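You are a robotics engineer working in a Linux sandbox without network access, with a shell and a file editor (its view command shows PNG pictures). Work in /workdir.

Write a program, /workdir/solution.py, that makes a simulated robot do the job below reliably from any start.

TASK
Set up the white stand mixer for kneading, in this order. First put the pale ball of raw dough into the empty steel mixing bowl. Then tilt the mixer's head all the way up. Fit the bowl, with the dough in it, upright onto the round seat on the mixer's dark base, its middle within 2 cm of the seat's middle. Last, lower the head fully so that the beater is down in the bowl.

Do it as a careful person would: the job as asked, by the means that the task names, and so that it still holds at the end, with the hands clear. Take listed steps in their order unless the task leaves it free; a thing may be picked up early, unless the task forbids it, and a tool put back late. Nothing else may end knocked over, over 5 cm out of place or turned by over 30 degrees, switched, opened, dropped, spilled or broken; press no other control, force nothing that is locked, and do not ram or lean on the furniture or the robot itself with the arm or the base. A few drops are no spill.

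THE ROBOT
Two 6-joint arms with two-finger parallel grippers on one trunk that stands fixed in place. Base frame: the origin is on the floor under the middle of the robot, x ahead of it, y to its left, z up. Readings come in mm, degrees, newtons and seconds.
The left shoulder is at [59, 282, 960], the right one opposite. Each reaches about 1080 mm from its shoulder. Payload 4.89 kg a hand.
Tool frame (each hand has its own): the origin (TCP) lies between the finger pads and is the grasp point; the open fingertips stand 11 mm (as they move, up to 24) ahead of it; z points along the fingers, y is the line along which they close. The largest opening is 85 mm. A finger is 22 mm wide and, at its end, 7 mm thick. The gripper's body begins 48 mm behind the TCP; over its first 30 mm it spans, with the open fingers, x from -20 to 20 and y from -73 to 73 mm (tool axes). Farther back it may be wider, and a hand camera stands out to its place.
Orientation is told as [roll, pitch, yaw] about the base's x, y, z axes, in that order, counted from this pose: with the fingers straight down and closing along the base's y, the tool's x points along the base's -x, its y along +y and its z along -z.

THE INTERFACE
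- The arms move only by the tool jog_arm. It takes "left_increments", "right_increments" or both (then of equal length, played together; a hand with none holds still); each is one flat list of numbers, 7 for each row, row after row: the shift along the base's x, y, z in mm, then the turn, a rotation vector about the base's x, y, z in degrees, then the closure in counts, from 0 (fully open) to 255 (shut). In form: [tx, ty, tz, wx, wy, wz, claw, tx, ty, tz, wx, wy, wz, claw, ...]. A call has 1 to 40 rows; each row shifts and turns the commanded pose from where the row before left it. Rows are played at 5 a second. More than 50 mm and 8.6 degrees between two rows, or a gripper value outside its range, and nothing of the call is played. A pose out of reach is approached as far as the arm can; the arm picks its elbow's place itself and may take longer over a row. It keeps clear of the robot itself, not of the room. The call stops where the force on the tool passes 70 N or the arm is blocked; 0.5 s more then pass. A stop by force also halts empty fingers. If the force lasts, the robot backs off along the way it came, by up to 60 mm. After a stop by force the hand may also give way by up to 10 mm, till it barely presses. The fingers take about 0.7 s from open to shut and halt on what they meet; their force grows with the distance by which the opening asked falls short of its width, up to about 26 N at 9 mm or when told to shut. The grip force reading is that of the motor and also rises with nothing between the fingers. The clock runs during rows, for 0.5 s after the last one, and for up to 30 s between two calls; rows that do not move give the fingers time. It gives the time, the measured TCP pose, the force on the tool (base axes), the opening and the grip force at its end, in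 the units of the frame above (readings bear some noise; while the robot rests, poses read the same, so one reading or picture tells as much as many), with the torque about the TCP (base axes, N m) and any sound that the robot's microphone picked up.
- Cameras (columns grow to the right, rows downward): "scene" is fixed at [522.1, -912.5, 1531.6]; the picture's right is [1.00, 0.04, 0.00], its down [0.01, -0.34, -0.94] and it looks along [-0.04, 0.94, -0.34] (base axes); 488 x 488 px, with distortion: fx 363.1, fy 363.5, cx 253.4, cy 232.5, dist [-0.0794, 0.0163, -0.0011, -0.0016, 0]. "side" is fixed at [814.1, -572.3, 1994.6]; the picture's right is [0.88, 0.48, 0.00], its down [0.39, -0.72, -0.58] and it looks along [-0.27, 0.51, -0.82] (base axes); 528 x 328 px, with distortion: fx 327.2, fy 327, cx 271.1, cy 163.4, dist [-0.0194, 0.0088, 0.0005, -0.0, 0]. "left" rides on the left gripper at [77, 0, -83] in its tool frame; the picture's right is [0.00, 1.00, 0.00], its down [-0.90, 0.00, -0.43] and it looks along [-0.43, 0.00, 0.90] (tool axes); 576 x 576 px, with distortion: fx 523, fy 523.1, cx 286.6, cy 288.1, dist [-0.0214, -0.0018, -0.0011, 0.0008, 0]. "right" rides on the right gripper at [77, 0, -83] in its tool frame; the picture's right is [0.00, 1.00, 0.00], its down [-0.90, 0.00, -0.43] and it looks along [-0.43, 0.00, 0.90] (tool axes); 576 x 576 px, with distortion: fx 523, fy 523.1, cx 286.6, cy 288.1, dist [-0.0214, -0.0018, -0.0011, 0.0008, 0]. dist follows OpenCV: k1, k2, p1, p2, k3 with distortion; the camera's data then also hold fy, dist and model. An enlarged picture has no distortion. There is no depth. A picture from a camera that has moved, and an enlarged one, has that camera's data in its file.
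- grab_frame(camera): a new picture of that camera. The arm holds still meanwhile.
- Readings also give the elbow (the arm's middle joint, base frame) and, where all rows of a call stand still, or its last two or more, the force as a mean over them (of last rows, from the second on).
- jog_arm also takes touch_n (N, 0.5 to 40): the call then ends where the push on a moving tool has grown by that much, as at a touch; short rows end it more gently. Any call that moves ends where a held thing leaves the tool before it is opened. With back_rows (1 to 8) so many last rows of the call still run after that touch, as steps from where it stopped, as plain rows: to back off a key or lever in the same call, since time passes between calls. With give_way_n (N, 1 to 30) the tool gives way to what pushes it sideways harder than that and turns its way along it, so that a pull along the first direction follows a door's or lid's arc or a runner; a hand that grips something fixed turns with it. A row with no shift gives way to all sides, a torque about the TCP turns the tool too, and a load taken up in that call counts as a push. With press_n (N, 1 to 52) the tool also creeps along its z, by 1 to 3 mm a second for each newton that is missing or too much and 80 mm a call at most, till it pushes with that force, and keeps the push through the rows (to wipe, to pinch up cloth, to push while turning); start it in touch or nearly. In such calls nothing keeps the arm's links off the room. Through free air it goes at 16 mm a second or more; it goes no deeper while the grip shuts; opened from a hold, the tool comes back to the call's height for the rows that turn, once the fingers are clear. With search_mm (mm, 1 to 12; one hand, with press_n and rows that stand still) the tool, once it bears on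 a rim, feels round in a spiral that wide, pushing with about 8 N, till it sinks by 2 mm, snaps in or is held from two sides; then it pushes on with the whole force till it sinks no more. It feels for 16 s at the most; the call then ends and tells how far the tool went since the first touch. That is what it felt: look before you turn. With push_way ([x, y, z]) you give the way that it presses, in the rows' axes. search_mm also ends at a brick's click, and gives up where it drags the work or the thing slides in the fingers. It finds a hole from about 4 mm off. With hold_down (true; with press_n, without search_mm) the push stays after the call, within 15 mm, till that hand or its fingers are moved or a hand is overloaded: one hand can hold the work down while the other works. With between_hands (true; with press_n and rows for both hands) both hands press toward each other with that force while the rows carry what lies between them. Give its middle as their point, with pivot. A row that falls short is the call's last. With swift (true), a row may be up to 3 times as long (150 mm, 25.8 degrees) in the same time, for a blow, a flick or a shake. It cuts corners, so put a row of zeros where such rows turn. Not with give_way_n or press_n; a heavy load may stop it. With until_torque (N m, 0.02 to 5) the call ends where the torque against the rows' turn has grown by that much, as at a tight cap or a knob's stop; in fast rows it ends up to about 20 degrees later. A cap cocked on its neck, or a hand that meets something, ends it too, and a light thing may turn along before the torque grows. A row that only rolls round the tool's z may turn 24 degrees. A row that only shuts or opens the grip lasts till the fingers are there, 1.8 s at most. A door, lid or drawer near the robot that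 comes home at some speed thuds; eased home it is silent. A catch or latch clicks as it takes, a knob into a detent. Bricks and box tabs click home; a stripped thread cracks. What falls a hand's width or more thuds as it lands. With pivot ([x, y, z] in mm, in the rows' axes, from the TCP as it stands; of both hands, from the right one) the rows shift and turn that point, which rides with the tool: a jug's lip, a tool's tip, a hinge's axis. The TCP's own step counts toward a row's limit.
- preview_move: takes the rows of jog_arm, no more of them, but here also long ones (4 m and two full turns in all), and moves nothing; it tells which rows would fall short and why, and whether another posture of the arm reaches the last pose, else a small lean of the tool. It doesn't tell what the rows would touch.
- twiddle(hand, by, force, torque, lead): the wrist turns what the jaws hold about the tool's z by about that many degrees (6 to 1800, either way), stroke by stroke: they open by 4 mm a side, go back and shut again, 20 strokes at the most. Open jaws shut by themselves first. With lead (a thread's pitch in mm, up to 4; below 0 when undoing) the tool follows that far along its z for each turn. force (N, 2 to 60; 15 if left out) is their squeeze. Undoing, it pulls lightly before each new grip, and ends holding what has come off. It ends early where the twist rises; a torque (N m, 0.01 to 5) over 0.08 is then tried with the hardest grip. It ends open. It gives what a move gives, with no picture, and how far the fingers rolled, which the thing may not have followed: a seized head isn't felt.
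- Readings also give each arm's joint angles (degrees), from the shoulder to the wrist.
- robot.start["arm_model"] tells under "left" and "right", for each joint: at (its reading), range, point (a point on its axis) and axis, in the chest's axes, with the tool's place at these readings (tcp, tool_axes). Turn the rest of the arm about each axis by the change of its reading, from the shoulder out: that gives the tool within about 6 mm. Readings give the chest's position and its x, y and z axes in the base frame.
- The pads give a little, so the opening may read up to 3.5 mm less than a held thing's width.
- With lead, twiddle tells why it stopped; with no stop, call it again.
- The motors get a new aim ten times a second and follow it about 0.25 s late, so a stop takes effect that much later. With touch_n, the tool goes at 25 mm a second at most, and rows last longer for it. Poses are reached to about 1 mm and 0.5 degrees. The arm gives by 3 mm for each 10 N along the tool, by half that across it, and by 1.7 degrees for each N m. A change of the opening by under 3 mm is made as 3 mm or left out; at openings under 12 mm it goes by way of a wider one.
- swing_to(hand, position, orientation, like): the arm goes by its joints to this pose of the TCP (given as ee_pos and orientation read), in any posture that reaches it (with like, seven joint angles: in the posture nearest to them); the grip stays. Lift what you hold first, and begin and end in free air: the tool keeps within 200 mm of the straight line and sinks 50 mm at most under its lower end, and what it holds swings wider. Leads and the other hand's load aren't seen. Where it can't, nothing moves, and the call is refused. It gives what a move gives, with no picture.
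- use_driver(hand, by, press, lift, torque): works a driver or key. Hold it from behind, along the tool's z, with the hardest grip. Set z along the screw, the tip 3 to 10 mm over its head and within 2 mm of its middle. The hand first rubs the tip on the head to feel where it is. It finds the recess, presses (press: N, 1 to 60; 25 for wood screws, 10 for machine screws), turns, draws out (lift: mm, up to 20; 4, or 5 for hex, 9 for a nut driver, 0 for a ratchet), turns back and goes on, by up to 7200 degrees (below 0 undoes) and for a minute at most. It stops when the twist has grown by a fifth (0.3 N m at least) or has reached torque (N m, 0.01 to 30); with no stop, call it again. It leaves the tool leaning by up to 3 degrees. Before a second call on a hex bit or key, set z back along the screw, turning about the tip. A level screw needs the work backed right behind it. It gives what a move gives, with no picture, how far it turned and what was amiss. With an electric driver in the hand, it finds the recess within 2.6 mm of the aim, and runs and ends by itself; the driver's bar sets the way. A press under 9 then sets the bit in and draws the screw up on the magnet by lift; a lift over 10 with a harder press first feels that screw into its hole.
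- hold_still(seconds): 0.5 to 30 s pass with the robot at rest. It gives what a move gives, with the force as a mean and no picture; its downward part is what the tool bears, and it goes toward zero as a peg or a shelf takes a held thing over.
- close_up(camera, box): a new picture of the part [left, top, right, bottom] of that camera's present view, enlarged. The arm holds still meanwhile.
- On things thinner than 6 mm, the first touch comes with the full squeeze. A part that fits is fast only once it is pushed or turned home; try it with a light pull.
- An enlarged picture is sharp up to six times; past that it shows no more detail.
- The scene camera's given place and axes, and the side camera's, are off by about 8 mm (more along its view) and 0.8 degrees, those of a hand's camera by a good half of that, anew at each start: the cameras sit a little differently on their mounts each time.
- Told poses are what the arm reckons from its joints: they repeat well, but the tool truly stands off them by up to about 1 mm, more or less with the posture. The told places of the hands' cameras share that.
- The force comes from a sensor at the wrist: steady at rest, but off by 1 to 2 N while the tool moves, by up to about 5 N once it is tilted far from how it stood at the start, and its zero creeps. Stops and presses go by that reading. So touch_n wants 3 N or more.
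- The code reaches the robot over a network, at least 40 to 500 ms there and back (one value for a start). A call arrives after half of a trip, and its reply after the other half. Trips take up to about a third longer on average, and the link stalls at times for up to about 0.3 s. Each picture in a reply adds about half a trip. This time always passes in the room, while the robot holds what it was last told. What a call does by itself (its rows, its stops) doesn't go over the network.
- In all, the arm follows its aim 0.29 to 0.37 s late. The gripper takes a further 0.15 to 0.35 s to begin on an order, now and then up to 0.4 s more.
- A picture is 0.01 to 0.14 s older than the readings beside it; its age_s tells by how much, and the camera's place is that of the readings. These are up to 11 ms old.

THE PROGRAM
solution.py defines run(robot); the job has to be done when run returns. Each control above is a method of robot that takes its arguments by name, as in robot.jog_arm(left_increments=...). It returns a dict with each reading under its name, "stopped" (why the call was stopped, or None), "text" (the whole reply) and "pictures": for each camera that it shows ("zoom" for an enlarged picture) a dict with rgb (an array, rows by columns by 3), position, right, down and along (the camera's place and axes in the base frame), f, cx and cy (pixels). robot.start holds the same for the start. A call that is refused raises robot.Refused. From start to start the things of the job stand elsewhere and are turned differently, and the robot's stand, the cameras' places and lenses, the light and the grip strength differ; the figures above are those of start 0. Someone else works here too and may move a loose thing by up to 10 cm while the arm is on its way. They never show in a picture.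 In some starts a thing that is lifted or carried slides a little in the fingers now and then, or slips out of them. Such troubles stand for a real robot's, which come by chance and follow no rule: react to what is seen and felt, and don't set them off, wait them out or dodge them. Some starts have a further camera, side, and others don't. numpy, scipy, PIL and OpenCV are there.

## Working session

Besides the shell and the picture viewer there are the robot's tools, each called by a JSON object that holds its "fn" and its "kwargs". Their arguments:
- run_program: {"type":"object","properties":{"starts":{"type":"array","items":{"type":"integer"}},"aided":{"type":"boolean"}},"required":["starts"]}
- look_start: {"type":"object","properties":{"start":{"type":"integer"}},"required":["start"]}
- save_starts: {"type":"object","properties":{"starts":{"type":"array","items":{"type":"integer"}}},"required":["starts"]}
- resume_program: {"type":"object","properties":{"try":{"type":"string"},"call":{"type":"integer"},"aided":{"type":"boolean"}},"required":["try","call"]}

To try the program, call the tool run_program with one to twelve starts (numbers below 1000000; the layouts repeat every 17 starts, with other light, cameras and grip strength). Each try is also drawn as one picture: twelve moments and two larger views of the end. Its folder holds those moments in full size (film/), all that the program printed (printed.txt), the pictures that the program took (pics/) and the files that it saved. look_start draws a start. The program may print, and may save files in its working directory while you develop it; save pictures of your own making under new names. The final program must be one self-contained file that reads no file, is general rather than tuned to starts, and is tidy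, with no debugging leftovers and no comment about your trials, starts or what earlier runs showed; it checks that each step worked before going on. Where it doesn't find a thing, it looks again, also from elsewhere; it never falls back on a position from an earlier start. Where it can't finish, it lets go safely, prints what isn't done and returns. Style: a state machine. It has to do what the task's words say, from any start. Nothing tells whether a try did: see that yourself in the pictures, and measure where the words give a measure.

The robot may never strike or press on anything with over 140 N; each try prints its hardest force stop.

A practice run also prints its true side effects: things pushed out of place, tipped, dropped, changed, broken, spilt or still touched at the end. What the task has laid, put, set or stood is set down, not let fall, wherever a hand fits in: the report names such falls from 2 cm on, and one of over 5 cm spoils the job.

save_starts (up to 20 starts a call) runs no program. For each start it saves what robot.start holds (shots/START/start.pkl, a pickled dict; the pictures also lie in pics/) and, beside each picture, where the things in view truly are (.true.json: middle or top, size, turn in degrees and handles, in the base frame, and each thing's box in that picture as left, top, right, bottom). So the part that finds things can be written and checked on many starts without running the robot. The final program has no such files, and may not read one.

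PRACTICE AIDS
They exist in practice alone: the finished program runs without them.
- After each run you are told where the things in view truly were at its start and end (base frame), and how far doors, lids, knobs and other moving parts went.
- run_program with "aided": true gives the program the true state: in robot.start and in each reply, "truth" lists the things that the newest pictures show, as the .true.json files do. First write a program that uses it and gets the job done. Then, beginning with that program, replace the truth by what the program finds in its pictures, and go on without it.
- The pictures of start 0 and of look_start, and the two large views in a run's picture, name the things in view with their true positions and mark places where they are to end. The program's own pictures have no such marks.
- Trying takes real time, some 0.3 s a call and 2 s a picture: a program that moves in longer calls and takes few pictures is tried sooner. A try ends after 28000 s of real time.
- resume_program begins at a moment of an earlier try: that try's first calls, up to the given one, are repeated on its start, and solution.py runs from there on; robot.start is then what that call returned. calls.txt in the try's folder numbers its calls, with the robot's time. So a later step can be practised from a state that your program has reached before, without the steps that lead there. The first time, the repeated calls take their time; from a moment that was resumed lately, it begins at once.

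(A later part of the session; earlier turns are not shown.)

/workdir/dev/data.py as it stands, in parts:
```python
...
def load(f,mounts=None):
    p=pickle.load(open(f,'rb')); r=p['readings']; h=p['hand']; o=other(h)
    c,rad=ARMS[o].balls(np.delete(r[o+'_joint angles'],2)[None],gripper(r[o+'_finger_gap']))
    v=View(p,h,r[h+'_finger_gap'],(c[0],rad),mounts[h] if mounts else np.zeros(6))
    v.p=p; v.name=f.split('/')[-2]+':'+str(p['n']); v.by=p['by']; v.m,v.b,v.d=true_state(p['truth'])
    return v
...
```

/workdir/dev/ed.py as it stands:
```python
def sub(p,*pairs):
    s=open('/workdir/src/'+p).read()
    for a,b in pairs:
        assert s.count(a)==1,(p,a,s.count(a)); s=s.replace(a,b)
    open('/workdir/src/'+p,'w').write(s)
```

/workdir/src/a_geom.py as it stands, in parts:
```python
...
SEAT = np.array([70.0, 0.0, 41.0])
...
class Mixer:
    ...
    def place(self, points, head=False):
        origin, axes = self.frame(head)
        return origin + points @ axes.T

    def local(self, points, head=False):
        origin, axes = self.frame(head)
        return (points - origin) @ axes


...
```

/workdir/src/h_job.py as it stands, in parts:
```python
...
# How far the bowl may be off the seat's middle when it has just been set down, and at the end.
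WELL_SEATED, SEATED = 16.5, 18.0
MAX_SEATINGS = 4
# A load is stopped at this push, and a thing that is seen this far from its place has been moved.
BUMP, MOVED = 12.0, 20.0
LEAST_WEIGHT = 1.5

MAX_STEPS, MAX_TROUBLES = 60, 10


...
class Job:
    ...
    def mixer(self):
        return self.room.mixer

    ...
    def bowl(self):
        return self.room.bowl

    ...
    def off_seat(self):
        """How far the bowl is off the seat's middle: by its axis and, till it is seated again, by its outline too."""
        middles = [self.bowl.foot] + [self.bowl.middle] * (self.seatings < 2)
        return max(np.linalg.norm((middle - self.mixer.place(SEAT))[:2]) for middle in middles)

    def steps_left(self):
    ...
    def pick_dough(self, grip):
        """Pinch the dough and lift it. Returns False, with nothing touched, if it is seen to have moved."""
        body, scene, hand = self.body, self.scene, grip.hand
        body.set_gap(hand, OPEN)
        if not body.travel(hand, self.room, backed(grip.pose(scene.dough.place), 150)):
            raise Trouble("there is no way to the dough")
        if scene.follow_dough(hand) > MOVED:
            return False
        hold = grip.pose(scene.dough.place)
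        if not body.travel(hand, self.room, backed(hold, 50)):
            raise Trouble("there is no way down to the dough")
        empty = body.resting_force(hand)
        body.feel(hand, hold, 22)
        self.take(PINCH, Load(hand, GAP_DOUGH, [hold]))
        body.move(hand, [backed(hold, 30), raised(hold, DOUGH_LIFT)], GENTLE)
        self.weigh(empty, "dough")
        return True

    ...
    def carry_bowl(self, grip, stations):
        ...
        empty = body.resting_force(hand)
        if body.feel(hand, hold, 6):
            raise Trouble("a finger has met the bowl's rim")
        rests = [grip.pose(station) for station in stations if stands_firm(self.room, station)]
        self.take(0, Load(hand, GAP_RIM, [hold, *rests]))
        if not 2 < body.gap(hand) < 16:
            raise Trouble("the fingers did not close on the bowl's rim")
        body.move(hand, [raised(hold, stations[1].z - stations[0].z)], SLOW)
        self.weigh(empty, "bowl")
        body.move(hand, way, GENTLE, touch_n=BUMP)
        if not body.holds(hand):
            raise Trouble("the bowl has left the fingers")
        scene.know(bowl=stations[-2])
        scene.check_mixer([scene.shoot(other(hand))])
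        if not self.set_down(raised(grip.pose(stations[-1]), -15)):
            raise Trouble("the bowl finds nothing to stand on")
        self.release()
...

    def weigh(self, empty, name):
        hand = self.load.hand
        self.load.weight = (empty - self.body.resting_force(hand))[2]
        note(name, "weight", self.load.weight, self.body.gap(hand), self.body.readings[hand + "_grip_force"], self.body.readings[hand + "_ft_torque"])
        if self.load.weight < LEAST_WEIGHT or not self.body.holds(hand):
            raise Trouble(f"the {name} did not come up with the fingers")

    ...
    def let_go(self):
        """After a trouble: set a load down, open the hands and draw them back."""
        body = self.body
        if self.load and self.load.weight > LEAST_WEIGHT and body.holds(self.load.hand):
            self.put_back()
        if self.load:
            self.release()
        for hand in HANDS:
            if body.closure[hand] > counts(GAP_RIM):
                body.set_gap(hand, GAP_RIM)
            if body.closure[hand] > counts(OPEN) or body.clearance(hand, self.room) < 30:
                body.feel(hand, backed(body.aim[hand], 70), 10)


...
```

```bash
cd /workdir && cat src/g_scene.py && cat src/c_ways.py
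```

```text
# ---------------------------------------------------------------- looking

UNSEEN_ROOM = Room(edge=500.0, posts=((5540.0, 0.0, 5000.0, 1300.0),))

# Rounds of the left camera's place, target and spin for a survey; the right camera's are mirrored.
SURVEY_ROUNDS = ((((400, 300, 1530), (720, 330, 930), 0), ((400, 330, 1540), (830, 30, 1020), 30)),
                 (((420, 190, 1590), (740, 60, 930), 0), ((420, 520, 1520), (860, 330, 950), 20)),
                 (((330, 220, 1440), (900, 120, 1000), 0), ((380, 420, 1560), (620, 120, 920), 45)))

# Rounds of the left and right camera's side, rise and distance as seen from a thing.
MIXER_STANCES = (((135, 35, 620), (215, 35, 620)), ((165, 25, 560), (245, 45, 620)))
BOWL_STANCES = (((130, 86, 400), (240, 50, 440)), ((100, 55, 420), (200, 80, 420)), ((170, 50, 450), (270, 60, 450)))
DOUGH_STANCES = ((180, 70, 380), (250, 60, 420), (120, 60, 420))

# A thing that is seen this near to its place still stands there.
UNMOVED = 12.0


class Scene:
    """What the robot knows of the things on the counter, and its ways of looking at them."""

    def __init__(self, body):
        self.body = body
        self.cameras = Cameras()
        self.room = UNSEEN_ROOM
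        self.dough = None
        self.dough_in_bowl = False

    def know(self, **things):
        self.room = replace(self.room, **things)

    def shoot(self, hand):
        return View(self.body.picture(hand), hand, self.body.gap(hand), self.body.balls(other(hand)),
                    self.cameras.mounts[HANDS.index(hand)])

    def aim_camera(self, hand, target, side, rise, distance):
        """Bring a hand's camera as near as may be to a stance, aimed at a target. Returns whether it got there."""
        options = sorted(itertools.product(range(-90, 91, 15), (0, -10, 10, -20, 20, -30), (0, -60, 60, 130, 200),
                                           (0, -35, 35, -90, 90, -135, 135)),
                         key=lambda o: (abs(o[0]) * math.cos(math.radians(rise)) + 1.5 * abs(o[1])
                                        + 0.2 * abs(o[2]) + 0.25 * abs(o[3])))[:1200]
        poses = []
        for more_side, more_rise, farther, spin in options:
            up = math.radians(min(rise + more_rise, 88))
            place = target + (distance + farther) * (math.cos(up) * heading(side + more_side) + math.sin(up) * Z)
            poses.append(camera_pose(place, target, spin))
        arm = self.body.arms[hand]
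        q = postures(arm, poses)
        good = (self.body.room_for(hand, self.room).clearance(arm, q, gripper(OPEN)) > 45) & (arm.slack(q) > 8)
        self.body.set_gap(hand, OPEN)
        return any(self.body.travel(hand, self.room, poses[index]) for index in np.flatnonzero(good)[:60:10])

    def rounds_of_views(self, target, stances):
        """More and more pictures of a target, two at a time; the hand that is farther out moves first."""
        views = []
        for pair in stances:
            for hand in sorted(HANDS, key=lambda h: -self.body.pose(h)[0][0]):
                if self.aim_camera(hand, target, *pair[HANDS.index(hand)]):
                    views.append(self.shoot(hand))
            if views:
                yield views

    def park(self, hand, target):
        """Take a hand out of the other's way, its camera on a target."""
        place = np.array([370.0, 590.0, 1440.0]) * self.body.arms[hand].mirror
        self.body.set_gap(hand, OPEN)
        if not any(self.body.travel(hand, self.room, camera_pose(place, target, spin)) for spin in (0, 30, -30)):
            raise Trouble(f"the {hand} hand has no way back")

    def settle(self, views, *finds):
        self.room = fit(views, self.room, (12, 9, 7, 5, 4, 4), finds, self.cameras)
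        self.cameras.accept()
        note("settled", self.room, self.cameras.mounts)

    def survey(self):
        """Find everything anew."""
        views = []
        for stances in SURVEY_ROUNDS:
            for hand in sorted(HANDS, key=lambda h: -self.body.pose(h)[0][0]):
                mirror = self.body.arms[hand].mirror
                self.body.set_gap(hand, OPEN)
                for place, target, spin in stances:
                    pose = camera_pose(place * mirror, target * mirror, spin * mirror[1])
                    if self.body.travel(hand, self.room, pose):
                        views.append(self.shoot(hand))
            missing = self.read_survey(views)
            if missing == "dough":
                self.look_at_bowl()
            if not missing or missing == "dough" and self.dough_in_bowl:
                return
        raise Trouble(f"the {missing} is not seen")

    def read_survey(self, views):
        """Take in what the views of a survey show. Returns the first thing that they lack, or None."""
        edge = find_edge(views) if self.room is UNSEEN_ROOM else self.room.edge
        if edge is None:
            return "counter"
        mixer = find_mixer(views, replace(self.room, edge=edge))
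        if mixer is None:
            return "mixer"
        bowl = find_bowl(views, replace(self.room, edge=edge, mixer=mixer), near=False)
        if bowl is None:
            return "bowl"
        unmoved = self.room.bowl and np.linalg.norm(bowl.foot - self.room.bowl.foot) < 25
        self.room = Room(edge, mixer, bowl)
        self.settle(views, mixer_outline, rim_outline)
        self.know(posts=find_posts(views, self.room))
        if not unmoved:
            self.know(bowl=replace(self.room.bowl, ear=find_ear(views, self.room)[0]))
        self.dough = find_dough(views, self.room)
        self.dough_in_bowl = bowl_yellowness(views, self.room) > DOUGH_TINT or (self.dough_in_bowl and not self.dough)
        note("survey", self.room, self.dough, self.dough_in_bowl)
        return None if self.dough or self.dough_in_bowl else "dough"

    def look_at_mixer(self, with_bowl=False):
        """Find the mixer and its head's tilt anew, and, if asked, the bowl on it."""
        mixer = self.room.mixer
        for views in self.rounds_of_views(mixer.place(np.array([40, 0, 170 + 1.2 * mixer.tilt])), MIXER_STANCES):
            mixer = find_mixer(views, self.room)
            bowl = mixer and find_bowl(views, replace(self.room, mixer=mixer)) if with_bowl else self.room.bowl
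            if mixer and bowl:
                self.know(mixer=mixer, bowl=bowl)
                self.settle(views, *(mixer_outline, rim_outline)[:1 + with_bowl])
                return
        raise Trouble("the mixer or its bowl is not seen")

    def look_at_bowl(self, with_ear=False):
        """Find the bowl anew from above, see whether the dough is in it and, if asked, where its ear is."""
        seen = False
        for views in self.rounds_of_views(self.room.bowl.foot + 110 * Z, BOWL_STANCES):
            bowl = find_bowl(views, self.room)
            if bowl:
                seen = True
                self.know(bowl=bowl)
                self.settle(views, rim_outline)
                self.dough_in_bowl = bowl_yellowness(views, self.room) > DOUGH_TINT
                ear, sure = find_ear(views, self.room)
                note("ear", ear, sure, "yellow", bowl_yellowness(views, self.room) * 100)
                if sure or with_ear:
                    self.know(bowl=replace(self.room.bowl, ear=ear))
                if sure or not with_ear:
                    return
        if not seen:
            raise Trouble("the bowl is not seen")

    def check_mixer(self, views):
        """Make sure that the views do not show the mixer somewhere else than it is thought to be."""
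        before, now = self.room.mixer, find_mixer(views, self.room)
        note("check mixer", now and np.array(astuple(now)) - astuple(before))
        if now and max(np.linalg.norm(now.place(spot) - before.place(spot)) for spot in (SEAT, HINGE)) > 16:
            self.know(mixer=now)
            raise Trouble("the mixer has been moved")

    def follow_bowl(self, views, hand):
        """Returns how far the bowl has moved. Unless the views show it in its place, a parked hand looks closer."""
        before, bowl = self.room.bowl, find_bowl(views, self.room)
        note("follow bowl", bowl and bowl.foot - before.foot)
        if bowl and np.linalg.norm(bowl.foot - before.foot) < UNMOVED:
            return 0.0
        for pair in BOWL_STANCES[1:]:
            if self.aim_camera(hand, before.foot + 110 * Z, *pair[HANDS.index(hand)]):
                views = [*views, self.shoot(hand)]
                bowl = find_bowl(views, self.room)
                if bowl:
                    break
        if not bowl:
            raise Trouble("the bowl is not seen")
        self.know(bowl=bowl)
        self.settle(views, rim_outline)
        self.park(hand, bowl.foot + 100 * Z)
        return np.linalg.norm(self.room.bowl.foot - before.foot)

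    def follow_dough(self, hand):
        """Find the dough from where a hand is, or else from elsewhere. Returns how far it has moved."""
        before, dough = self.dough, find_dough([self.shoot(hand)], self.room)
        for stance in DOUGH_STANCES:
            if not dough and self.aim_camera(hand, before.place, *stance):
                dough = find_dough([self.shoot(hand)], self.room)
        if not dough:
            raise Trouble("the dough is not seen")
        self.dough = dough
        note("follow dough", dough, dough.place - before.place)
        return np.linalg.norm(dough.place - before.place)


# ---------------------------------------------------------------- choosing grips and ways

OPEN, GAP_BAR, GAP_RIM, GAP_DOUGH, PINCH = 85.0, 50.0, 42.0, 50.0, 12.0
DOUGH_HELD = np.array([(-42, 0, 24, 33), (0, 0, 22, 38), (42, 0, 24, 33)], float)
RIM_DEPTH = 24.0
WALL_SLOPE = 3.0
DOUGH_LIFT, BOWL_LIFT = 80.0, 28.0

# The beater drags the bowl back a little as it comes down, so the bowl is set ahead of the seat's middle.
SEAT_AIM = SEAT + 3 * X

# The least clearance of a way that is planned, of one that has to do, and of one that has been begun.
ROOMY, TIGHT, BEGUN = 5.5, 1.5, -2.0


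def first_found(plans):
    return next(filter(None, plans), None)


def postures(arm, poses):
    return arm.joints(np.array([p for p, _ in poses]), np.array([a for _, a in poses]))


def way_clearance(arm, room, poses, tool):
    """Least clearance along straight legs, a joint's spare degree counted as 2 mm and its jump as out of reach."""
    q = postures(arm, densify(poses))
    gap = min(room.clearance(arm, q, tool).min(), 2 * arm.slack(q).min())
    return gap if len(q) < 2 or np.nanmax(np.abs(np.diff(q, axis=0)), initial=0) < 25 else -100.0


def backed(pose, distance):
    return pose[0] - distance * pose[1][:, 2], pose[1]


def raised(pose, height):
    return pose[0] + height * Z, pose[1]


def free_way(arm, room, start, goal, tool, attempt):
    """Poses that lead through free air from start to goal, or None. Later attempts keep a wider berth."""
    margin = 30.0 + 25 * attempt
    ends = postures(arm, [start, goal])
    if np.isnan(ends[0]).any():
        ends[0] = postures(arm, [(start[0] - 10 * Z, start[1])])[0]
    if np.isnan(ends).any() or arm.slack(ends)[1] < 0:
        return None
    ends[0] = np.clip(ends[0], arm.limits[:, 0] + 0.01, arm.limits[:, 1] - 0.01)
    at_ends = room.clearance(arm, ends, tool)

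    def clear(q):
        need = np.full(len(q), margin)
        for end, gap in zip(ends, at_ends):
            need = np.minimum(need, gap - 2 + np.abs(q - end).max(1))
        return (room.clearance(arm, q, tool) >= need).all()

    def line(a, b):
        return np.linspace(a, b, 2 + int((np.abs(b - a) / [1.5, 1.5, 1.5, 3, 3, 6]).max()))

    straight = postures(arm, densify([start, goal]))
    if np.abs(np.diff(straight, axis=0)).max() < 15 and clear(straight):
        return [start, goal]
    stops = search_joints(arm, ends, lambda a, b: clear(line(a, b)), np.random.default_rng(attempt))
    if stops is None:
        return None
    _, places, axes = arm.chain(np.vstack([line(a, b)[1:] for a, b in zip(stops, stops[1:])]))
    return [start, *zip(places[:-1], axes[:-1]), goal]


def search_joints(arm, ends, linked, rng):
    """Postures between two ends, joined by clear lines: two trees grown until they meet."""
    low = np.maximum(ends.min(0) - [30, 45, 30, 40, 30, 20], arm.limits[:, 0])
    high = np.minimum(ends.max(0) + [30, 10, 30, 40, 30, 20], arm.limits[:, 1])
    trees = [[[ends[0]]], [[ends[1]]]]
    path = list(ends) if linked(*ends) else None

    def nearest(tree, q):
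        return min(tree, key=lambda branch: np.abs((branch[-1] - q) * [2, 2, 2, 1, 1, 0.3]).sum())

    for count in range(800):
        if path is not None:
            break
        grown, other = trees[count % 2], trees[1 - count % 2]
        aim = rng.uniform(low, high)
        branch = nearest(grown, aim)
        q = branch[-1] + (aim - branch[-1]) * min(1.0, 30 / np.abs(aim - branch[-1]).max())
        if linked(branch[-1], q):
            grown.append(branch + [q])
            meeting = nearest(other, q)
            if linked(q, meeting[-1]):
                path = (grown[-1] + meeting[::-1])[::-1 if count % 2 else 1]
    if path is None:
        return None
    short, at = [path[0]], 0
    while at < len(path) - 1:
        at = next(k for k in range(len(path) - 1, at, -1) if k == at + 1 or linked(path[at], path[k]))
        short.append(path[at])
    return short


def camera_pose(place, target, spin):
    """Tool pose that puts the hand's camera at a place, aimed at a target and spun about its view."""
    along = unit(target - place)
    right = turn(along, spin) @ unit(Y - along * along[1])
    axes = np.column_stack([right, np.cross(along, right), along]) @ CAMERA_AXES.T
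    return place - axes @ CAMERA_PLACE, axes


def dough_entry(bowl, axes):
    """Places of the tool above the bowl, at its rim, and where the dough meets its bottom."""
    aside = axes[..., 2] * [1, 1, 0]
    return [bowl.foot + height * Z + shift * aside for height, shift in ((230, 0), (150, 0), (72, 32))]


def plan_dough_entry(arm, room, bowl):
    """Tool axes for reaching into the bowl, best first, with their clearances."""
    options = [(yaw, lean, towards) for yaw in range(-180, 180, 15) for lean in (6, 12, 18, 24, 30, 36)
               for towards in range(-90, 91, 15)]
    axes = np.array([leaning(*option) for option in options])
    gaps = np.full(len(axes), 14.0)
    places = dough_entry(bowl, axes)
    room = replace(room, bowl=bowl)
    for place in (*places, (places[1] + places[2]) / 2):
        q = arm.joints(place, axes)
        gaps = np.minimum(gaps, room.clearance(arm, q, gripper(GAP_DOUGH)))
        gaps[arm.slack(q) < 5] = -100
    order = np.argsort(0.1 * np.array(options)[:, 1] - gaps)
    return axes[order], gaps[order]


@dataclass(frozen=True)
class DoughGrip:
    """A pinch on the dough from above."""
    hand: str
    yaw: float
    lean: float
    towards: float

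    def pose(self, place):
        return place + 3 * Z, leaning(self.yaw, self.lean, self.towards)


def plan_dough_grips(hand, arm, room, place, margin):
    """The grips with which a hand gets at the dough."""
    options = [(yaw, 0, 0) for yaw in range(-180, 180, 15)]
    options += [(yaw, lean, towards) for lean in (15, 30, 45, 60) for yaw in range(-180, 180, 30)
                for towards in range(-90, 91, 30)]
    grips = [DoughGrip(hand, *option) for option in options]
    holds = [grip.pose(place) for grip in grips]
    good = np.ones(len(grips), bool)
    for back, lift in ((5, 0), (60, 0), (150, 0), (0, DOUGH_LIFT)):
        q = postures(arm, [raised(backed(hold, back), lift) for hold in holds])
        good &= (room.clearance(arm, q, gripper(OPEN, fingers=back > 50)) > margin + 8) & (arm.slack(q) > 8)
    return list(itertools.compress(grips, good))


def plan_dough_carry(arm, room, start, end, margin):
    """A way for the held dough, as low and as well above the counter as the mixer allows."""
    tool = np.vstack([gripper(25), DOUGH_HELD]) + [0, 0, 0, 5]
    side = math.copysign(1, end[0][1] - start[0][1])
    halfway = Rotation.from_rotvec(turn_between(start[1], end[1]) / 2, degrees=True).as_matrix() @ start[1]
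    middle = start[0] + (end[0] - start[0]) * 0.45
    middle[2] = start[0][2]
    ways = [(0.0, [start, (middle, halfway), (end[0] - side * 150 * Y, end[1]), end]), (40.0, [start, end])]
    for inset, height, lean, yaw in itertools.product((90, 60, 35, 15, -30, -90), (110, 220, 430),
                                                      (15, 35, 55), (-90, 90, -135, 135)):
        axes = leaning(yaw, lean, 0)
        before, after = (np.array([room.edge + inset, room.mixer.y + side * d, TOP + height]) for d in (-170, 70))
        over = np.array([after[0], after[1] + side * 50, max(after[2], end[0][2])])
        cost = (100 + 0.3 * height + lean + 4 * max(0, 60 - inset)
                + 0.5 * np.linalg.norm(turn_between(start[1], axes))
                + 0.5 * np.linalg.norm(turn_between(axes, end[1])))
        ways.append((cost, [start, (before, axes), (after, axes), (over, axes), end]))
    for _, way in sorted(ways, key=lambda option: option[0]):
        if (room.clearance(arm, postures(arm, way), tool).min() > margin
                and way_clearance(arm, room, way, tool) > margin):
            return way
    return None


def hands_by_nearness(arms, place):
    return sorted(arms, key=lambda hand: np.linalg.norm(arms[hand].base * arms[hand].mirror - place))


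def plan_dough_move(arms, room, dough, shunned, margin):
    """A grip on the dough, and the tool's axes for putting it into the bowl; None if there is no way."""
    for hand in hands_by_nearness(arms, dough.place):
        arm = arms[hand]
        entries, gaps = plan_dough_entry(arm, room, room.bowl)
        grips = [grip for grip in plan_dough_grips(hand, arm, room, dough.place, margin) if grip not in shunned]
        if gaps[0] < margin or not grips:
            continue
        holds = [grip.pose(dough.place) for grip in grips]
        stretched = max(dough.length - dough.width - 20, 0) * heading(dough.lengthwise)
        awkward = np.array([8 * grip.lean + 2 * abs(axes[:, 1] @ stretched) for grip, (_, axes) in zip(grips, holds)])
        for entry in entries[gaps > gaps[0] - 3][:24:6]:
            end = (dough_entry(room.bowl, entry)[0], entry)
            rolls = postures(arm, [end, *holds])[:, 5]
            for index in np.argsort(np.abs(rolls[1:] - rolls[0]) + awkward)[:2]:
                if plan_dough_carry(arm, room, raised(holds[index], DOUGH_LIFT), end, margin):
                    return grips[index], entry
    return None


@dataclass(frozen=True)
class BarGrip:
    """A hold on the head's grip bar: on its middle, or, skewed far, from the side on its corner.

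    The round bar may roll in the fingers, so the tool's pitch against the head can differ down and up.
    """
    hand: str
    flip: int
    skew: float
    pitch_down: float
    pitch_up: float

    @property
    def on_corner(self):
        return abs(self.skew) > 60

    def pose(self, mixer):
        pitch = turn(-Y, self.pitch_down + (self.pitch_up - self.pitch_down) * mixer.tilt / HEAD_UP)
        skew = turn(Z, self.skew)
        axes = (mixer.frame(head=True)[1] @ (skew @ pitch if self.on_corner else pitch @ skew)
                @ tool_axes(-X, self.flip * Z))
        spot = GRIP_BAR + self.on_corner * math.copysign(32, self.skew) * Y
        return mixer.place(spot, head=True) - 6 * axes[:, 2], axes


def plan_bar_grips(arms, room):
    """Holds with which an arm can follow the head's whole arc, best first."""
    options = [*itertools.product((1, -1), (0, 20, -20, 35, -35, 45, -45, 55, -55), (35, 25, 10),
                                  (0, -15, -25, -35, -45)),
               *itertools.product((1, -1), (65, -65, 78, -78, 90, -90, 100, -100), (0, 10, 18), (10, 0, -10, -18))]
    ranked = []
    for hand, arm in arms.items():
        grips = [BarGrip(hand, *option) for option in options]
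        gaps, slacks = np.full(len(grips), 30.0), np.full(len(grips), 20.0)
        for tilt, back in ((0, 0), (0, 90), (12, 0), (25, 0), (38, 0), (HEAD_UP + 2, 0), (HEAD_UP, 90)):
            mixer = replace(room.mixer, tilt=tilt)
            q = postures(arm, [backed(grip.pose(mixer), back) for grip in grips])
            outline = gripper(GAP_BAR, fingers=False)
            gaps = np.minimum(gaps, replace(room, mixer=mixer).clearance(arm, q, outline))
            slacks = np.minimum(slacks, arm.slack(q))
        for gap, slack, grip in zip(gaps, slacks, grips):
            if grip.on_corner:
                awkward = 14 + 0.3 * (abs(grip.pitch_down) + abs(grip.pitch_up))
            else:
                awkward = 0.3 * abs(grip.skew) + 0.1 * abs(grip.pitch_down - 15) + 0.15 * abs(grip.pitch_up + 15)
            if gap > 3 and slack > 2:
                ranked.append((min(gap, 16) + slack - awkward, grip))
    return [grip for _, grip in sorted(ranked, key=lambda option: -option[0])]


@dataclass(frozen=True)
class RimGrip:
    """A pinch on the bowl's rim, so far round from its ear, the tool leaning along the rim."""
    hand: str
    flip: int
    around: float
    lean: float

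    def pose(self, bowl):
        out = heading(bowl.ear + self.around)
        axes = turn(np.cross(Z, out), WALL_SLOPE) @ turn(out, self.lean) @ tool_axes(-Z, self.flip * out)
        return bowl.foot + (RIM_RADIUS - 1) * out + (RIM_HEIGHT - RIM_DEPTH) * Z, axes


def bowl_stations(stops):
    """Places of the bowl along straight legs, its ear turning evenly on each."""
    out = [stops[0]]
    for a, b in zip(stops, stops[1:]):
        a, b = (np.array([c.x, c.y, c.z, c.ear]) for c in (a, b))
        count = max(1, math.ceil(np.linalg.norm((b - a)[:3]) / 20), math.ceil(abs(b[3] - a[3]) / 5))
        out += [Bowl(*row) for row in np.linspace(a, b, count + 1)[1:]]
    return out


def bowl_clearance(room, bowl):
    angles = np.arange(0, 360, 10)
    outline = np.vstack([bowl.ring(RIM_RADIUS, RIM_HEIGHT, angles), bowl.ring(88, 65, angles), bowl.ear_points()])
    return replace(room, bowl=None).distance(outline).min()


def beside_base(mixer, bowl):
    """How far the bowl's middle is from the outline of the mixer's base; below 0 within it."""
    return box_distance(mixer.local(bowl.foot), (-175, -127, -999), (175, 127, 999))


def stands_firm(room, bowl):
    """Whether the bowl, let down from there, comes to stand wholly on the counter or wholly on the base."""
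    return bowl.x > room.edge + 60 and not -70 < beside_base(room.mixer, bowl) < 95


def carrying_height(mixer, bowl):
    """The bowl is carried low over the counter, and rises as it nears the mixer's base."""
    return TOP + BOWL_LIFT + SEAT[2] * np.clip((150 - beside_base(mixer, bowl)) / 70, 0, 1)


def bowl_ways(room, bowl, goal):
    """Clear ways for the bowl to its goal, as stations; all but the first and the last are lifted."""
    if np.hypot(bowl.x - goal.x, bowl.y - goal.y) < 60:
        options = [[bowl, goal]]
    else:
        toward = bearing(bowl.foot - goal.foot)
        options = [[bowl, Bowl(*(goal.foot + reach * heading(toward + swerve)), goal.ear), goal]
                   for swerve, reach in itertools.product(sorted(range(-80, 81, 10), key=abs), (110, 190))]
    for stops in options:
        lifted = [replace(station, z=carrying_height(room.mixer, station)) for station in bowl_stations(stops)]
        ends = lifted[0], lifted[-1]
        least = min(bowl_clearance(room, end) for end in ends) - 2
        far = [min(np.linalg.norm(station.foot - end.foot) for end in ends) for station in lifted]
        if all(bowl_clearance(room, station) > min(16, least + 0.04 * d) and station.x > min(room.edge + 40, bowl.x - 1)
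               for station, d in zip(lifted, far)):
            yield [bowl, *lifted, goal]


def twisted(bowl, spot):
    """The bowl at a spot, in each turn that it may be given on its way there."""
    return [Bowl(*spot, bowl.ear + twist) for twist in range(-150, 151, 15)]


def plan_bowl_move(arms, room, goals, shunned):
    """A rim grip and the bowl's stations for setting it down as one of the goals, or None."""
    bowl, ranked = room.bowl, []
    for hand, arm in arms.items():
        grips = [RimGrip(hand, *option) for option in itertools.product(
            (1, -1), range(45, 316, 15), (0, 15, -15, 30, -30, 45, -45))]

        def rate(grips, at):
            gaps, slacks = np.full(len(grips), 25.0), np.full(len(grips), 15.0)
            for back, lift in ((0, 0), (0, 25), (65, 0)):
                q = postures(arm, [raised(backed(grip.pose(at), back), lift) for grip in grips])
                gaps = np.minimum(gaps, replace(room, bowl=None).clearance(arm, q, gripper(GAP_RIM)))
                slacks = np.minimum(slacks, arm.slack(q))
            return np.where((gaps > 8) & (slacks > 4), gaps + slacks, -1.0)

        grips = [grip for grip in grips if tool_spares_bowl(grip, bowl) and grip not in shunned]
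        picks = rate(grips, bowl)
        grips, picks = [g for g, pick in zip(grips, picks) if pick > 0], picks[picks > 0]
        for goal in goals if grips else ():
            ranked += [(min(pick, put) - 0.35 * abs(grip.lean) - 0.06 * abs(goal.ear - bowl.ear), grip, goal)
                       for grip, pick, put in zip(grips, picks, rate(grips, goal)) if put > 0]
    ways = {}
    for _, grip, goal in sorted(ranked, key=lambda option: -option[0])[:80]:
        if goal not in ways:
            ways[goal] = list(itertools.islice(bowl_ways(room, bowl, goal), 4))
        for stations in ways[goal]:
            poses = [grip.pose(station) for station in stations]
            if way_clearance(arms[grip.hand], replace(room, bowl=None), poses, gripper(8)) > 8:
                return grip, stations
    return None


def tool_spares_bowl(grip, bowl):
    """Whether the gripper's body and camera stay above the rim in this grip."""
    place, axes = grip.pose(bowl)
    body = gripper(GAP_RIM)[:4]
    return ((place + body[:, :3] @ axes.T)[:, 2] - body[:, 3]).min() > bowl.z + RIM_HEIGHT - 5


def plan_seating(arms, room, shunned):
    """A rim grip and stations that take the bowl to the seat, its ear well away from the column; or None.

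    The seat's middle is to lie between the bowl's axis and the middle of its outline, and so be near to both.
    """
    mixer, goals = room.mixer, []
    for goal in twisted(room.bowl, mixer.place(SEAT_AIM)):
        local = mixer.local(goal.foot - (goal.middle - goal.foot) / 2)
        local[0] = np.clip(local[0], SEAT[0], SEAT_AIM[0] + 3)
        goals.append(Bowl(*mixer.place(local), goal.ear))
    choices = ([goal for goal in goals if abs(wrap(goal.ear - mixer.facing)) < limit] for limit in (100, 112, 125))
    return first_found(plan_bowl_move(arms, room, choice, shunned) for choice in choices)


def plan_room_making(arms, room, dough, shunned):
    """A rim grip and stations that take the bowl to where the hand with the dough fits in, or None."""
    arm = arms[hands_by_nearness(arms, dough.place)[0]]
    spots = [replace(room.bowl, x=room.edge + inset, y=room.bowl.y + shift, z=TOP)
             for inset in (65, 80, 105, 140) for shift in range(-180, 181, 30)]
    spots = [spot for spot in spots if bowl_clearance(room, replace(spot, ear=90)) > 20
             and np.linalg.norm(spot.foot - room.bowl.foot) > 15 and np.linalg.norm(spot.foot - dough.place) > 220
             and stands_firm(room, spot)]
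    gaps = [min(13, plan_dough_entry(arm, room, spot)[1][0]) for spot in spots]
    ranked = sorted(zip(gaps, spots), key=lambda o: 0.01 * np.linalg.norm(o[1].foot - room.bowl.foot) - o[0])
    return first_found(plan_bowl_move(arms, room, twisted(room.bowl, spot.foot), shunned) for gap, spot in ranked[:10]
                       if gap > ROOMY and plan_dough_move(arms, replace(room, bowl=spot), dough, shunned, ROOMY))
```

```bash
cd /workdir && cat dev/ed.py && python - <<'EOF'
import sys
sys.path.insert(0,'dev')
from ed import sub
sub('c_ways.py',
 ("local = mixer.local(goal.foot - (goal.middle - goal.foot) / 2)", "local = mixer.local(goal.foot - 0.35 * (goal.middle - goal.foot))"))
sub('h_job.py',
 ("WELL_SEATED, SEATED = 16.5, 18.0", "WELL_SEATED, SEATED = 14.0, 17.0"),
 ("""        middles = [self.bowl.foot] + [self.bowl.middle] * (self.seatings < 2)
        return max(np.linalg.norm((middle - self.mixer.place(SEAT))[:2]) for middle in middles)
""", """        by_axis, by_outline = (np.linalg.norm((middle - self.mixer.place(SEAT))[:2])
                               for middle in (self.bowl.foot, self.bowl.middle))
        return max(by_axis, by_outline - 2) if self.seatings < 2 else by_axis
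"""),
 ("""BUMP, MOVED = 12.0, 20.0
LEAST_WEIGHT = 1.5
""", """BUMP, MOVED = 12.0, 20.0

# A thing that weighs less than this on the hand has not come clear of the ground.
DOUGH_WEIGHT, BOWL_WEIGHT = 1.5, 4.5
"""),
 ("""self.weigh(empty, "dough")""", """self.weigh(empty, "dough", DOUGH_WEIGHT)"""),
 ("""self.weigh(empty, "bowl")""", """self.weigh(empty, "bowl", BOWL_WEIGHT + DOUGH_WEIGHT * self.scene.dough_in_bowl)"""),
 ("def weigh(self, empty, name):", "def weigh(self, empty, name, least):"),
 ("if self.load.weight < LEAST_WEIGHT or not", "if self.load.weight < least or not"),
 ("self.load.weight > LEAST_WEIGHT and", "self.load.weight > DOUGH_WEIGHT and"),
)
EOF
grep -n LEAST_WEIGHT src/*.py dev/*.py; grep -h "bowl weight" runs/0{16,17,18,19,20,21,22}_*/printed.txt | awk '{print $3, $4}' | sort -n | head -20; cat src/f_body.py
```

```text
def sub(p,*pairs):
    s=open('/workdir/src/'+p).read()
    for a,b in pairs:
        assert s.count(a)==1,(p,a,s.count(a)); s=s.replace(a,b)
    open('/workdir/src/'+p,'w').write(s)
dev/final_v2.py:1565:LEAST_WEIGHT = 1.5
dev/final_v2.py:1847:        if self.load.weight < LEAST_WEIGHT or not self.body.holds(hand):
dev/final_v2.py:1882:        if self.load and self.load.weight > LEAST_WEIGHT and body.holds(self.load.hand):


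# ---------------------------------------------------------------- moving

FAST, STEADY, GENTLE, SLOW = (38.0, 7.0), (22.0, 4.5), (12.0, 2.5), (5.0, 1.5)


def counts(gap):
    """The closure that gives an opening."""
    return float(np.clip(255 - 3 * gap, 0, 255))


def paced(poses, pace):
    """One pose for each row along a way, easing at its ends and corners."""
    places = np.array([p for p, _ in poses])
    turns = Rotation.from_matrix([a for _, a in poses])
    steps = np.diff(places, axis=0)
    legs = 1e-3 + np.maximum(np.linalg.norm(steps, axis=1) / pace[0],
                             np.degrees((turns[1:] * turns[:-1].inv()).magnitude()) / pace[1])
    marks = np.concatenate([[0], np.cumsum(legs)])
    bends = np.linalg.norm(np.diff(steps / legs[:, None], axis=0), axis=1) > 12
    easy = marks[np.concatenate([[True], bends, [True]])]
    at = [0.0]
    while at[-1] < marks[-1]:
        at.append(min(marks[-1], at[-1] + min(1.0, 7 / pace[0] + 0.5 * np.abs(easy - at[-1]).min())))
    return list(zip(np.column_stack([np.interp(at, marks, column) for column in places.T]),
                    Slerp(marks, turns)(at).as_matrix()))


class Body:
    """The robot's hands: their readings, what they were last told, and moves along poses."""

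    def __init__(self, robot):
        self.robot = robot
        self.readings = dict(robot.start)
        self.arms = {hand: Arm(robot.start, hand) for hand in HANDS}
        self.aim = {hand: self.pose(hand) for hand in HANDS}
        self.closure = {hand: counts(self.gap(hand)) for hand in HANDS}
        self.trail = {hand: [] for hand in HANDS}

    def pose(self, hand):
        turned = Rotation.from_euler("xyz", self.readings[hand + "_orientation"], degrees=True)
        return np.array(self.readings[hand + "_ee_pos"], float), turned.as_matrix() @ TOOL_DOWN

    def gap(self, hand):
        return self.readings[hand + "_finger_gap"]

    def force(self, hand):
        return np.array(self.readings[hand + "_ft_force"], float)

    def holds(self, hand):
        return self.gap(hand) > 2 and self.readings[hand + "_grip_force"] > 2.5

    def balls(self, hand):
        q = np.delete(self.readings[hand + "_joint angles"], 2)[None]
        centres, radii = self.arms[hand].balls(q, gripper(self.gap(hand)))
        return centres[0], radii

    def clearance(self, hand, room):
        centres, radii = self.balls(hand)
        return (room.distance(centres) - radii).min()

    def picture(self, camera):
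        return self.robot.grab_frame(camera=camera)["pictures"][camera]

    def rows(self, hand, poses):
        return {hand + "_increments": [float(value) for (p, a), (q, b) in zip([self.aim[hand], *poses], poses)
                                       for value in (*(q - p), *turn_between(a, b), self.closure[hand])]}

    def can_follow(self, hand, poses):
        """Ask the robot whether a hand would get along poses."""
        poses = paced([self.aim[hand], *poses], FAST)
        picks = np.unique(np.linspace(1, len(poses) - 1, 40).round().astype(int))
        reply = self.robot.preview_move(**self.rows(hand, [poses[index] for index in picks]))
        note("PREVIEW", reply["text"]) if "fall short" in reply["text"] else None
        return "fall short" not in reply["text"]

    def play(self, hand, poses, **options):
        """Play one row to each pose. Returns why the robot stopped early, or None."""
        for begin in range(0, len(poses), 40):
            batch = poses[begin:begin + 40]
            self.readings.update(self.robot.jog_arm(**self.rows(hand, batch), **options))
            stop = self.readings["stopped"]
            if stop:
                note("STOP", stop[:60] if "as much as" in stop else stop, self.pose(hand)[0], batch[-1][0], self.force(hand), self.gap(hand))
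                reached = np.argmin([np.linalg.norm(place - self.pose(hand)[0]) for place, _ in batch])
                batch = [*batch[:reached], self.pose(hand)]
            self.aim[hand] = batch[-1]
            self.trail[hand] += batch
            if stop:
                return stop
        return None

    def miss(self, hand):
        """How far a hand is from its aim, a degree counted as 1.5 mm."""
        (place, axes), (goal, goal_axes) = self.pose(hand), self.aim[hand]
        return max(np.linalg.norm(goal - place), 1.5 * np.linalg.norm(turn_between(axes, goal_axes)))

    def move(self, hand, poses, pace=STEADY, **options):
        """Go along poses, and make up once for a small miss at their end."""
        for way in (poses, poses[-1:]):
            stop = self.play(hand, paced([self.aim[hand], *way], pace)[1:], **options)
            allowed = 3 + 0.4 * np.linalg.norm(self.force(hand))
            if not stop and self.miss(hand) > allowed:
                stop = self.play(hand, [self.aim[hand]] * 3)
            if stop:
                raise Trouble(f"the {hand} hand stopped on its way: {stop}")
            miss = self.miss(hand)
            if miss <= allowed:
                return
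            note("MISS", miss, self.pose(hand)[0], self.aim[hand][0], self.force(hand), self.readings[hand + "_joint angles"], self.readings["text"][-300:] if miss > 12 else "")
            self.aim[hand] = self.pose(hand)
            if miss > 40:
                break
        if miss > 12:
            raise Trouble(f"the {hand} hand fell short of its aim")

    def feel(self, hand, goal, force):
        """Move slowly and straight until the push has grown by a force. Returns whether that ended the move."""
        start, line = self.aim[hand][0], unit(goal[0] - self.aim[hand][0])
        touched = self.play(hand, paced([self.aim[hand], goal], SLOW)[1:], touch_n=force)
        if touched:
            self.aim[hand] = start + line * ((self.pose(hand)[0] - start) @ line), goal[1]
        return bool(touched)

    def ease_off(self, hand, empty):
        """Stop pushing on what the hand holds."""
        for _ in range(5):
            if np.linalg.norm(self.force(hand) - empty) < 5:
                return
            self.play(hand, densify([self.aim[hand], self.pose(hand)], 4, 1.5)[1:] + [self.pose(hand)])

    def set_gap(self, hand, gap):
        if abs(self.closure[hand] - counts(gap)) > 1:
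            self.closure[hand] = counts(gap)
            self.play(hand, [self.aim[hand]])

    def resting_force(self, hand):
        self.play(hand, [self.aim[hand]] * 4)
        return self.force(hand)

    def room_for(self, hand, room):
        """The room with the other arm in it."""
        centres, radii = self.balls(other(hand))
        return replace(room, balls=(centres[1::2], radii[1::2] + 30))

    def travel(self, hand, room, goal, load=None):
        """Go through free air to a pose. Returns False, without moving, if there is no way."""
        tool = gripper(self.gap(hand))
        for attempt in range(3):
            way = free_way(self.arms[hand], self.room_for(hand, room), self.aim[hand], goal,
                           tool if load is None else np.vstack([tool, load]), attempt)
            if way is None:
                break
            if self.can_follow(hand, way[1:]):
                self.move(hand, way[1:], FAST if load is None else STEADY)
                return True
        return False


def other(hand):
    return HANDS[1 - HANDS.index(hand)]
```

```bash
cd /workdir && ls runs/022_start123461; grep -h "weight" runs/02[12]_*/printed.txt | head -5; grep -l "bowl weight" -r runs/0{1,2}*/ | head -3; grep -rh "bowl weight" runs/0{1,2}*/*.txt | sed 's/.*bowl weight//' | awk '{print $1}' | sort -n | head -30 | tr '\n' ' '
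```

```text
calls.txt
film
film.png
log.txt
pics
printed.txt
solution.py
v01.pkl
v02.pkl
v03.pkl
v04.pkl
v05.pkl
v06.pkl
v07.pkl
v08.pkl
v09.pkl
v10.pkl
v11.pkl
v12.pkl
v13.pkl
v14.pkl
v15.pkl
v16.pkl
v17.pkl
v18.pkl
v19.pkl
v20.pkl
v21.pkl
v22.pkl
v23.pkl
v24.pkl
v25.pkl
v26.pkl
v27.pkl
v28.pkl
v29.pkl
v30.pkl
v31.pkl
v32.pkl
v33.pkl
runs/010_start18/log.txt
runs/010_start21/log.txt
runs/012_start36/log.txt
3.3 5.2 5.5 5.8 5.9 6.0 6.0 6.1 6.2 6.3 6.3 6.4 6.4 6.7 6.7 6.8 6.9 7.0 7.3 8.7 9.3 9.4 9.5 9.5 9.5 9.5 9.5 9.5 9.5 9.7 
```

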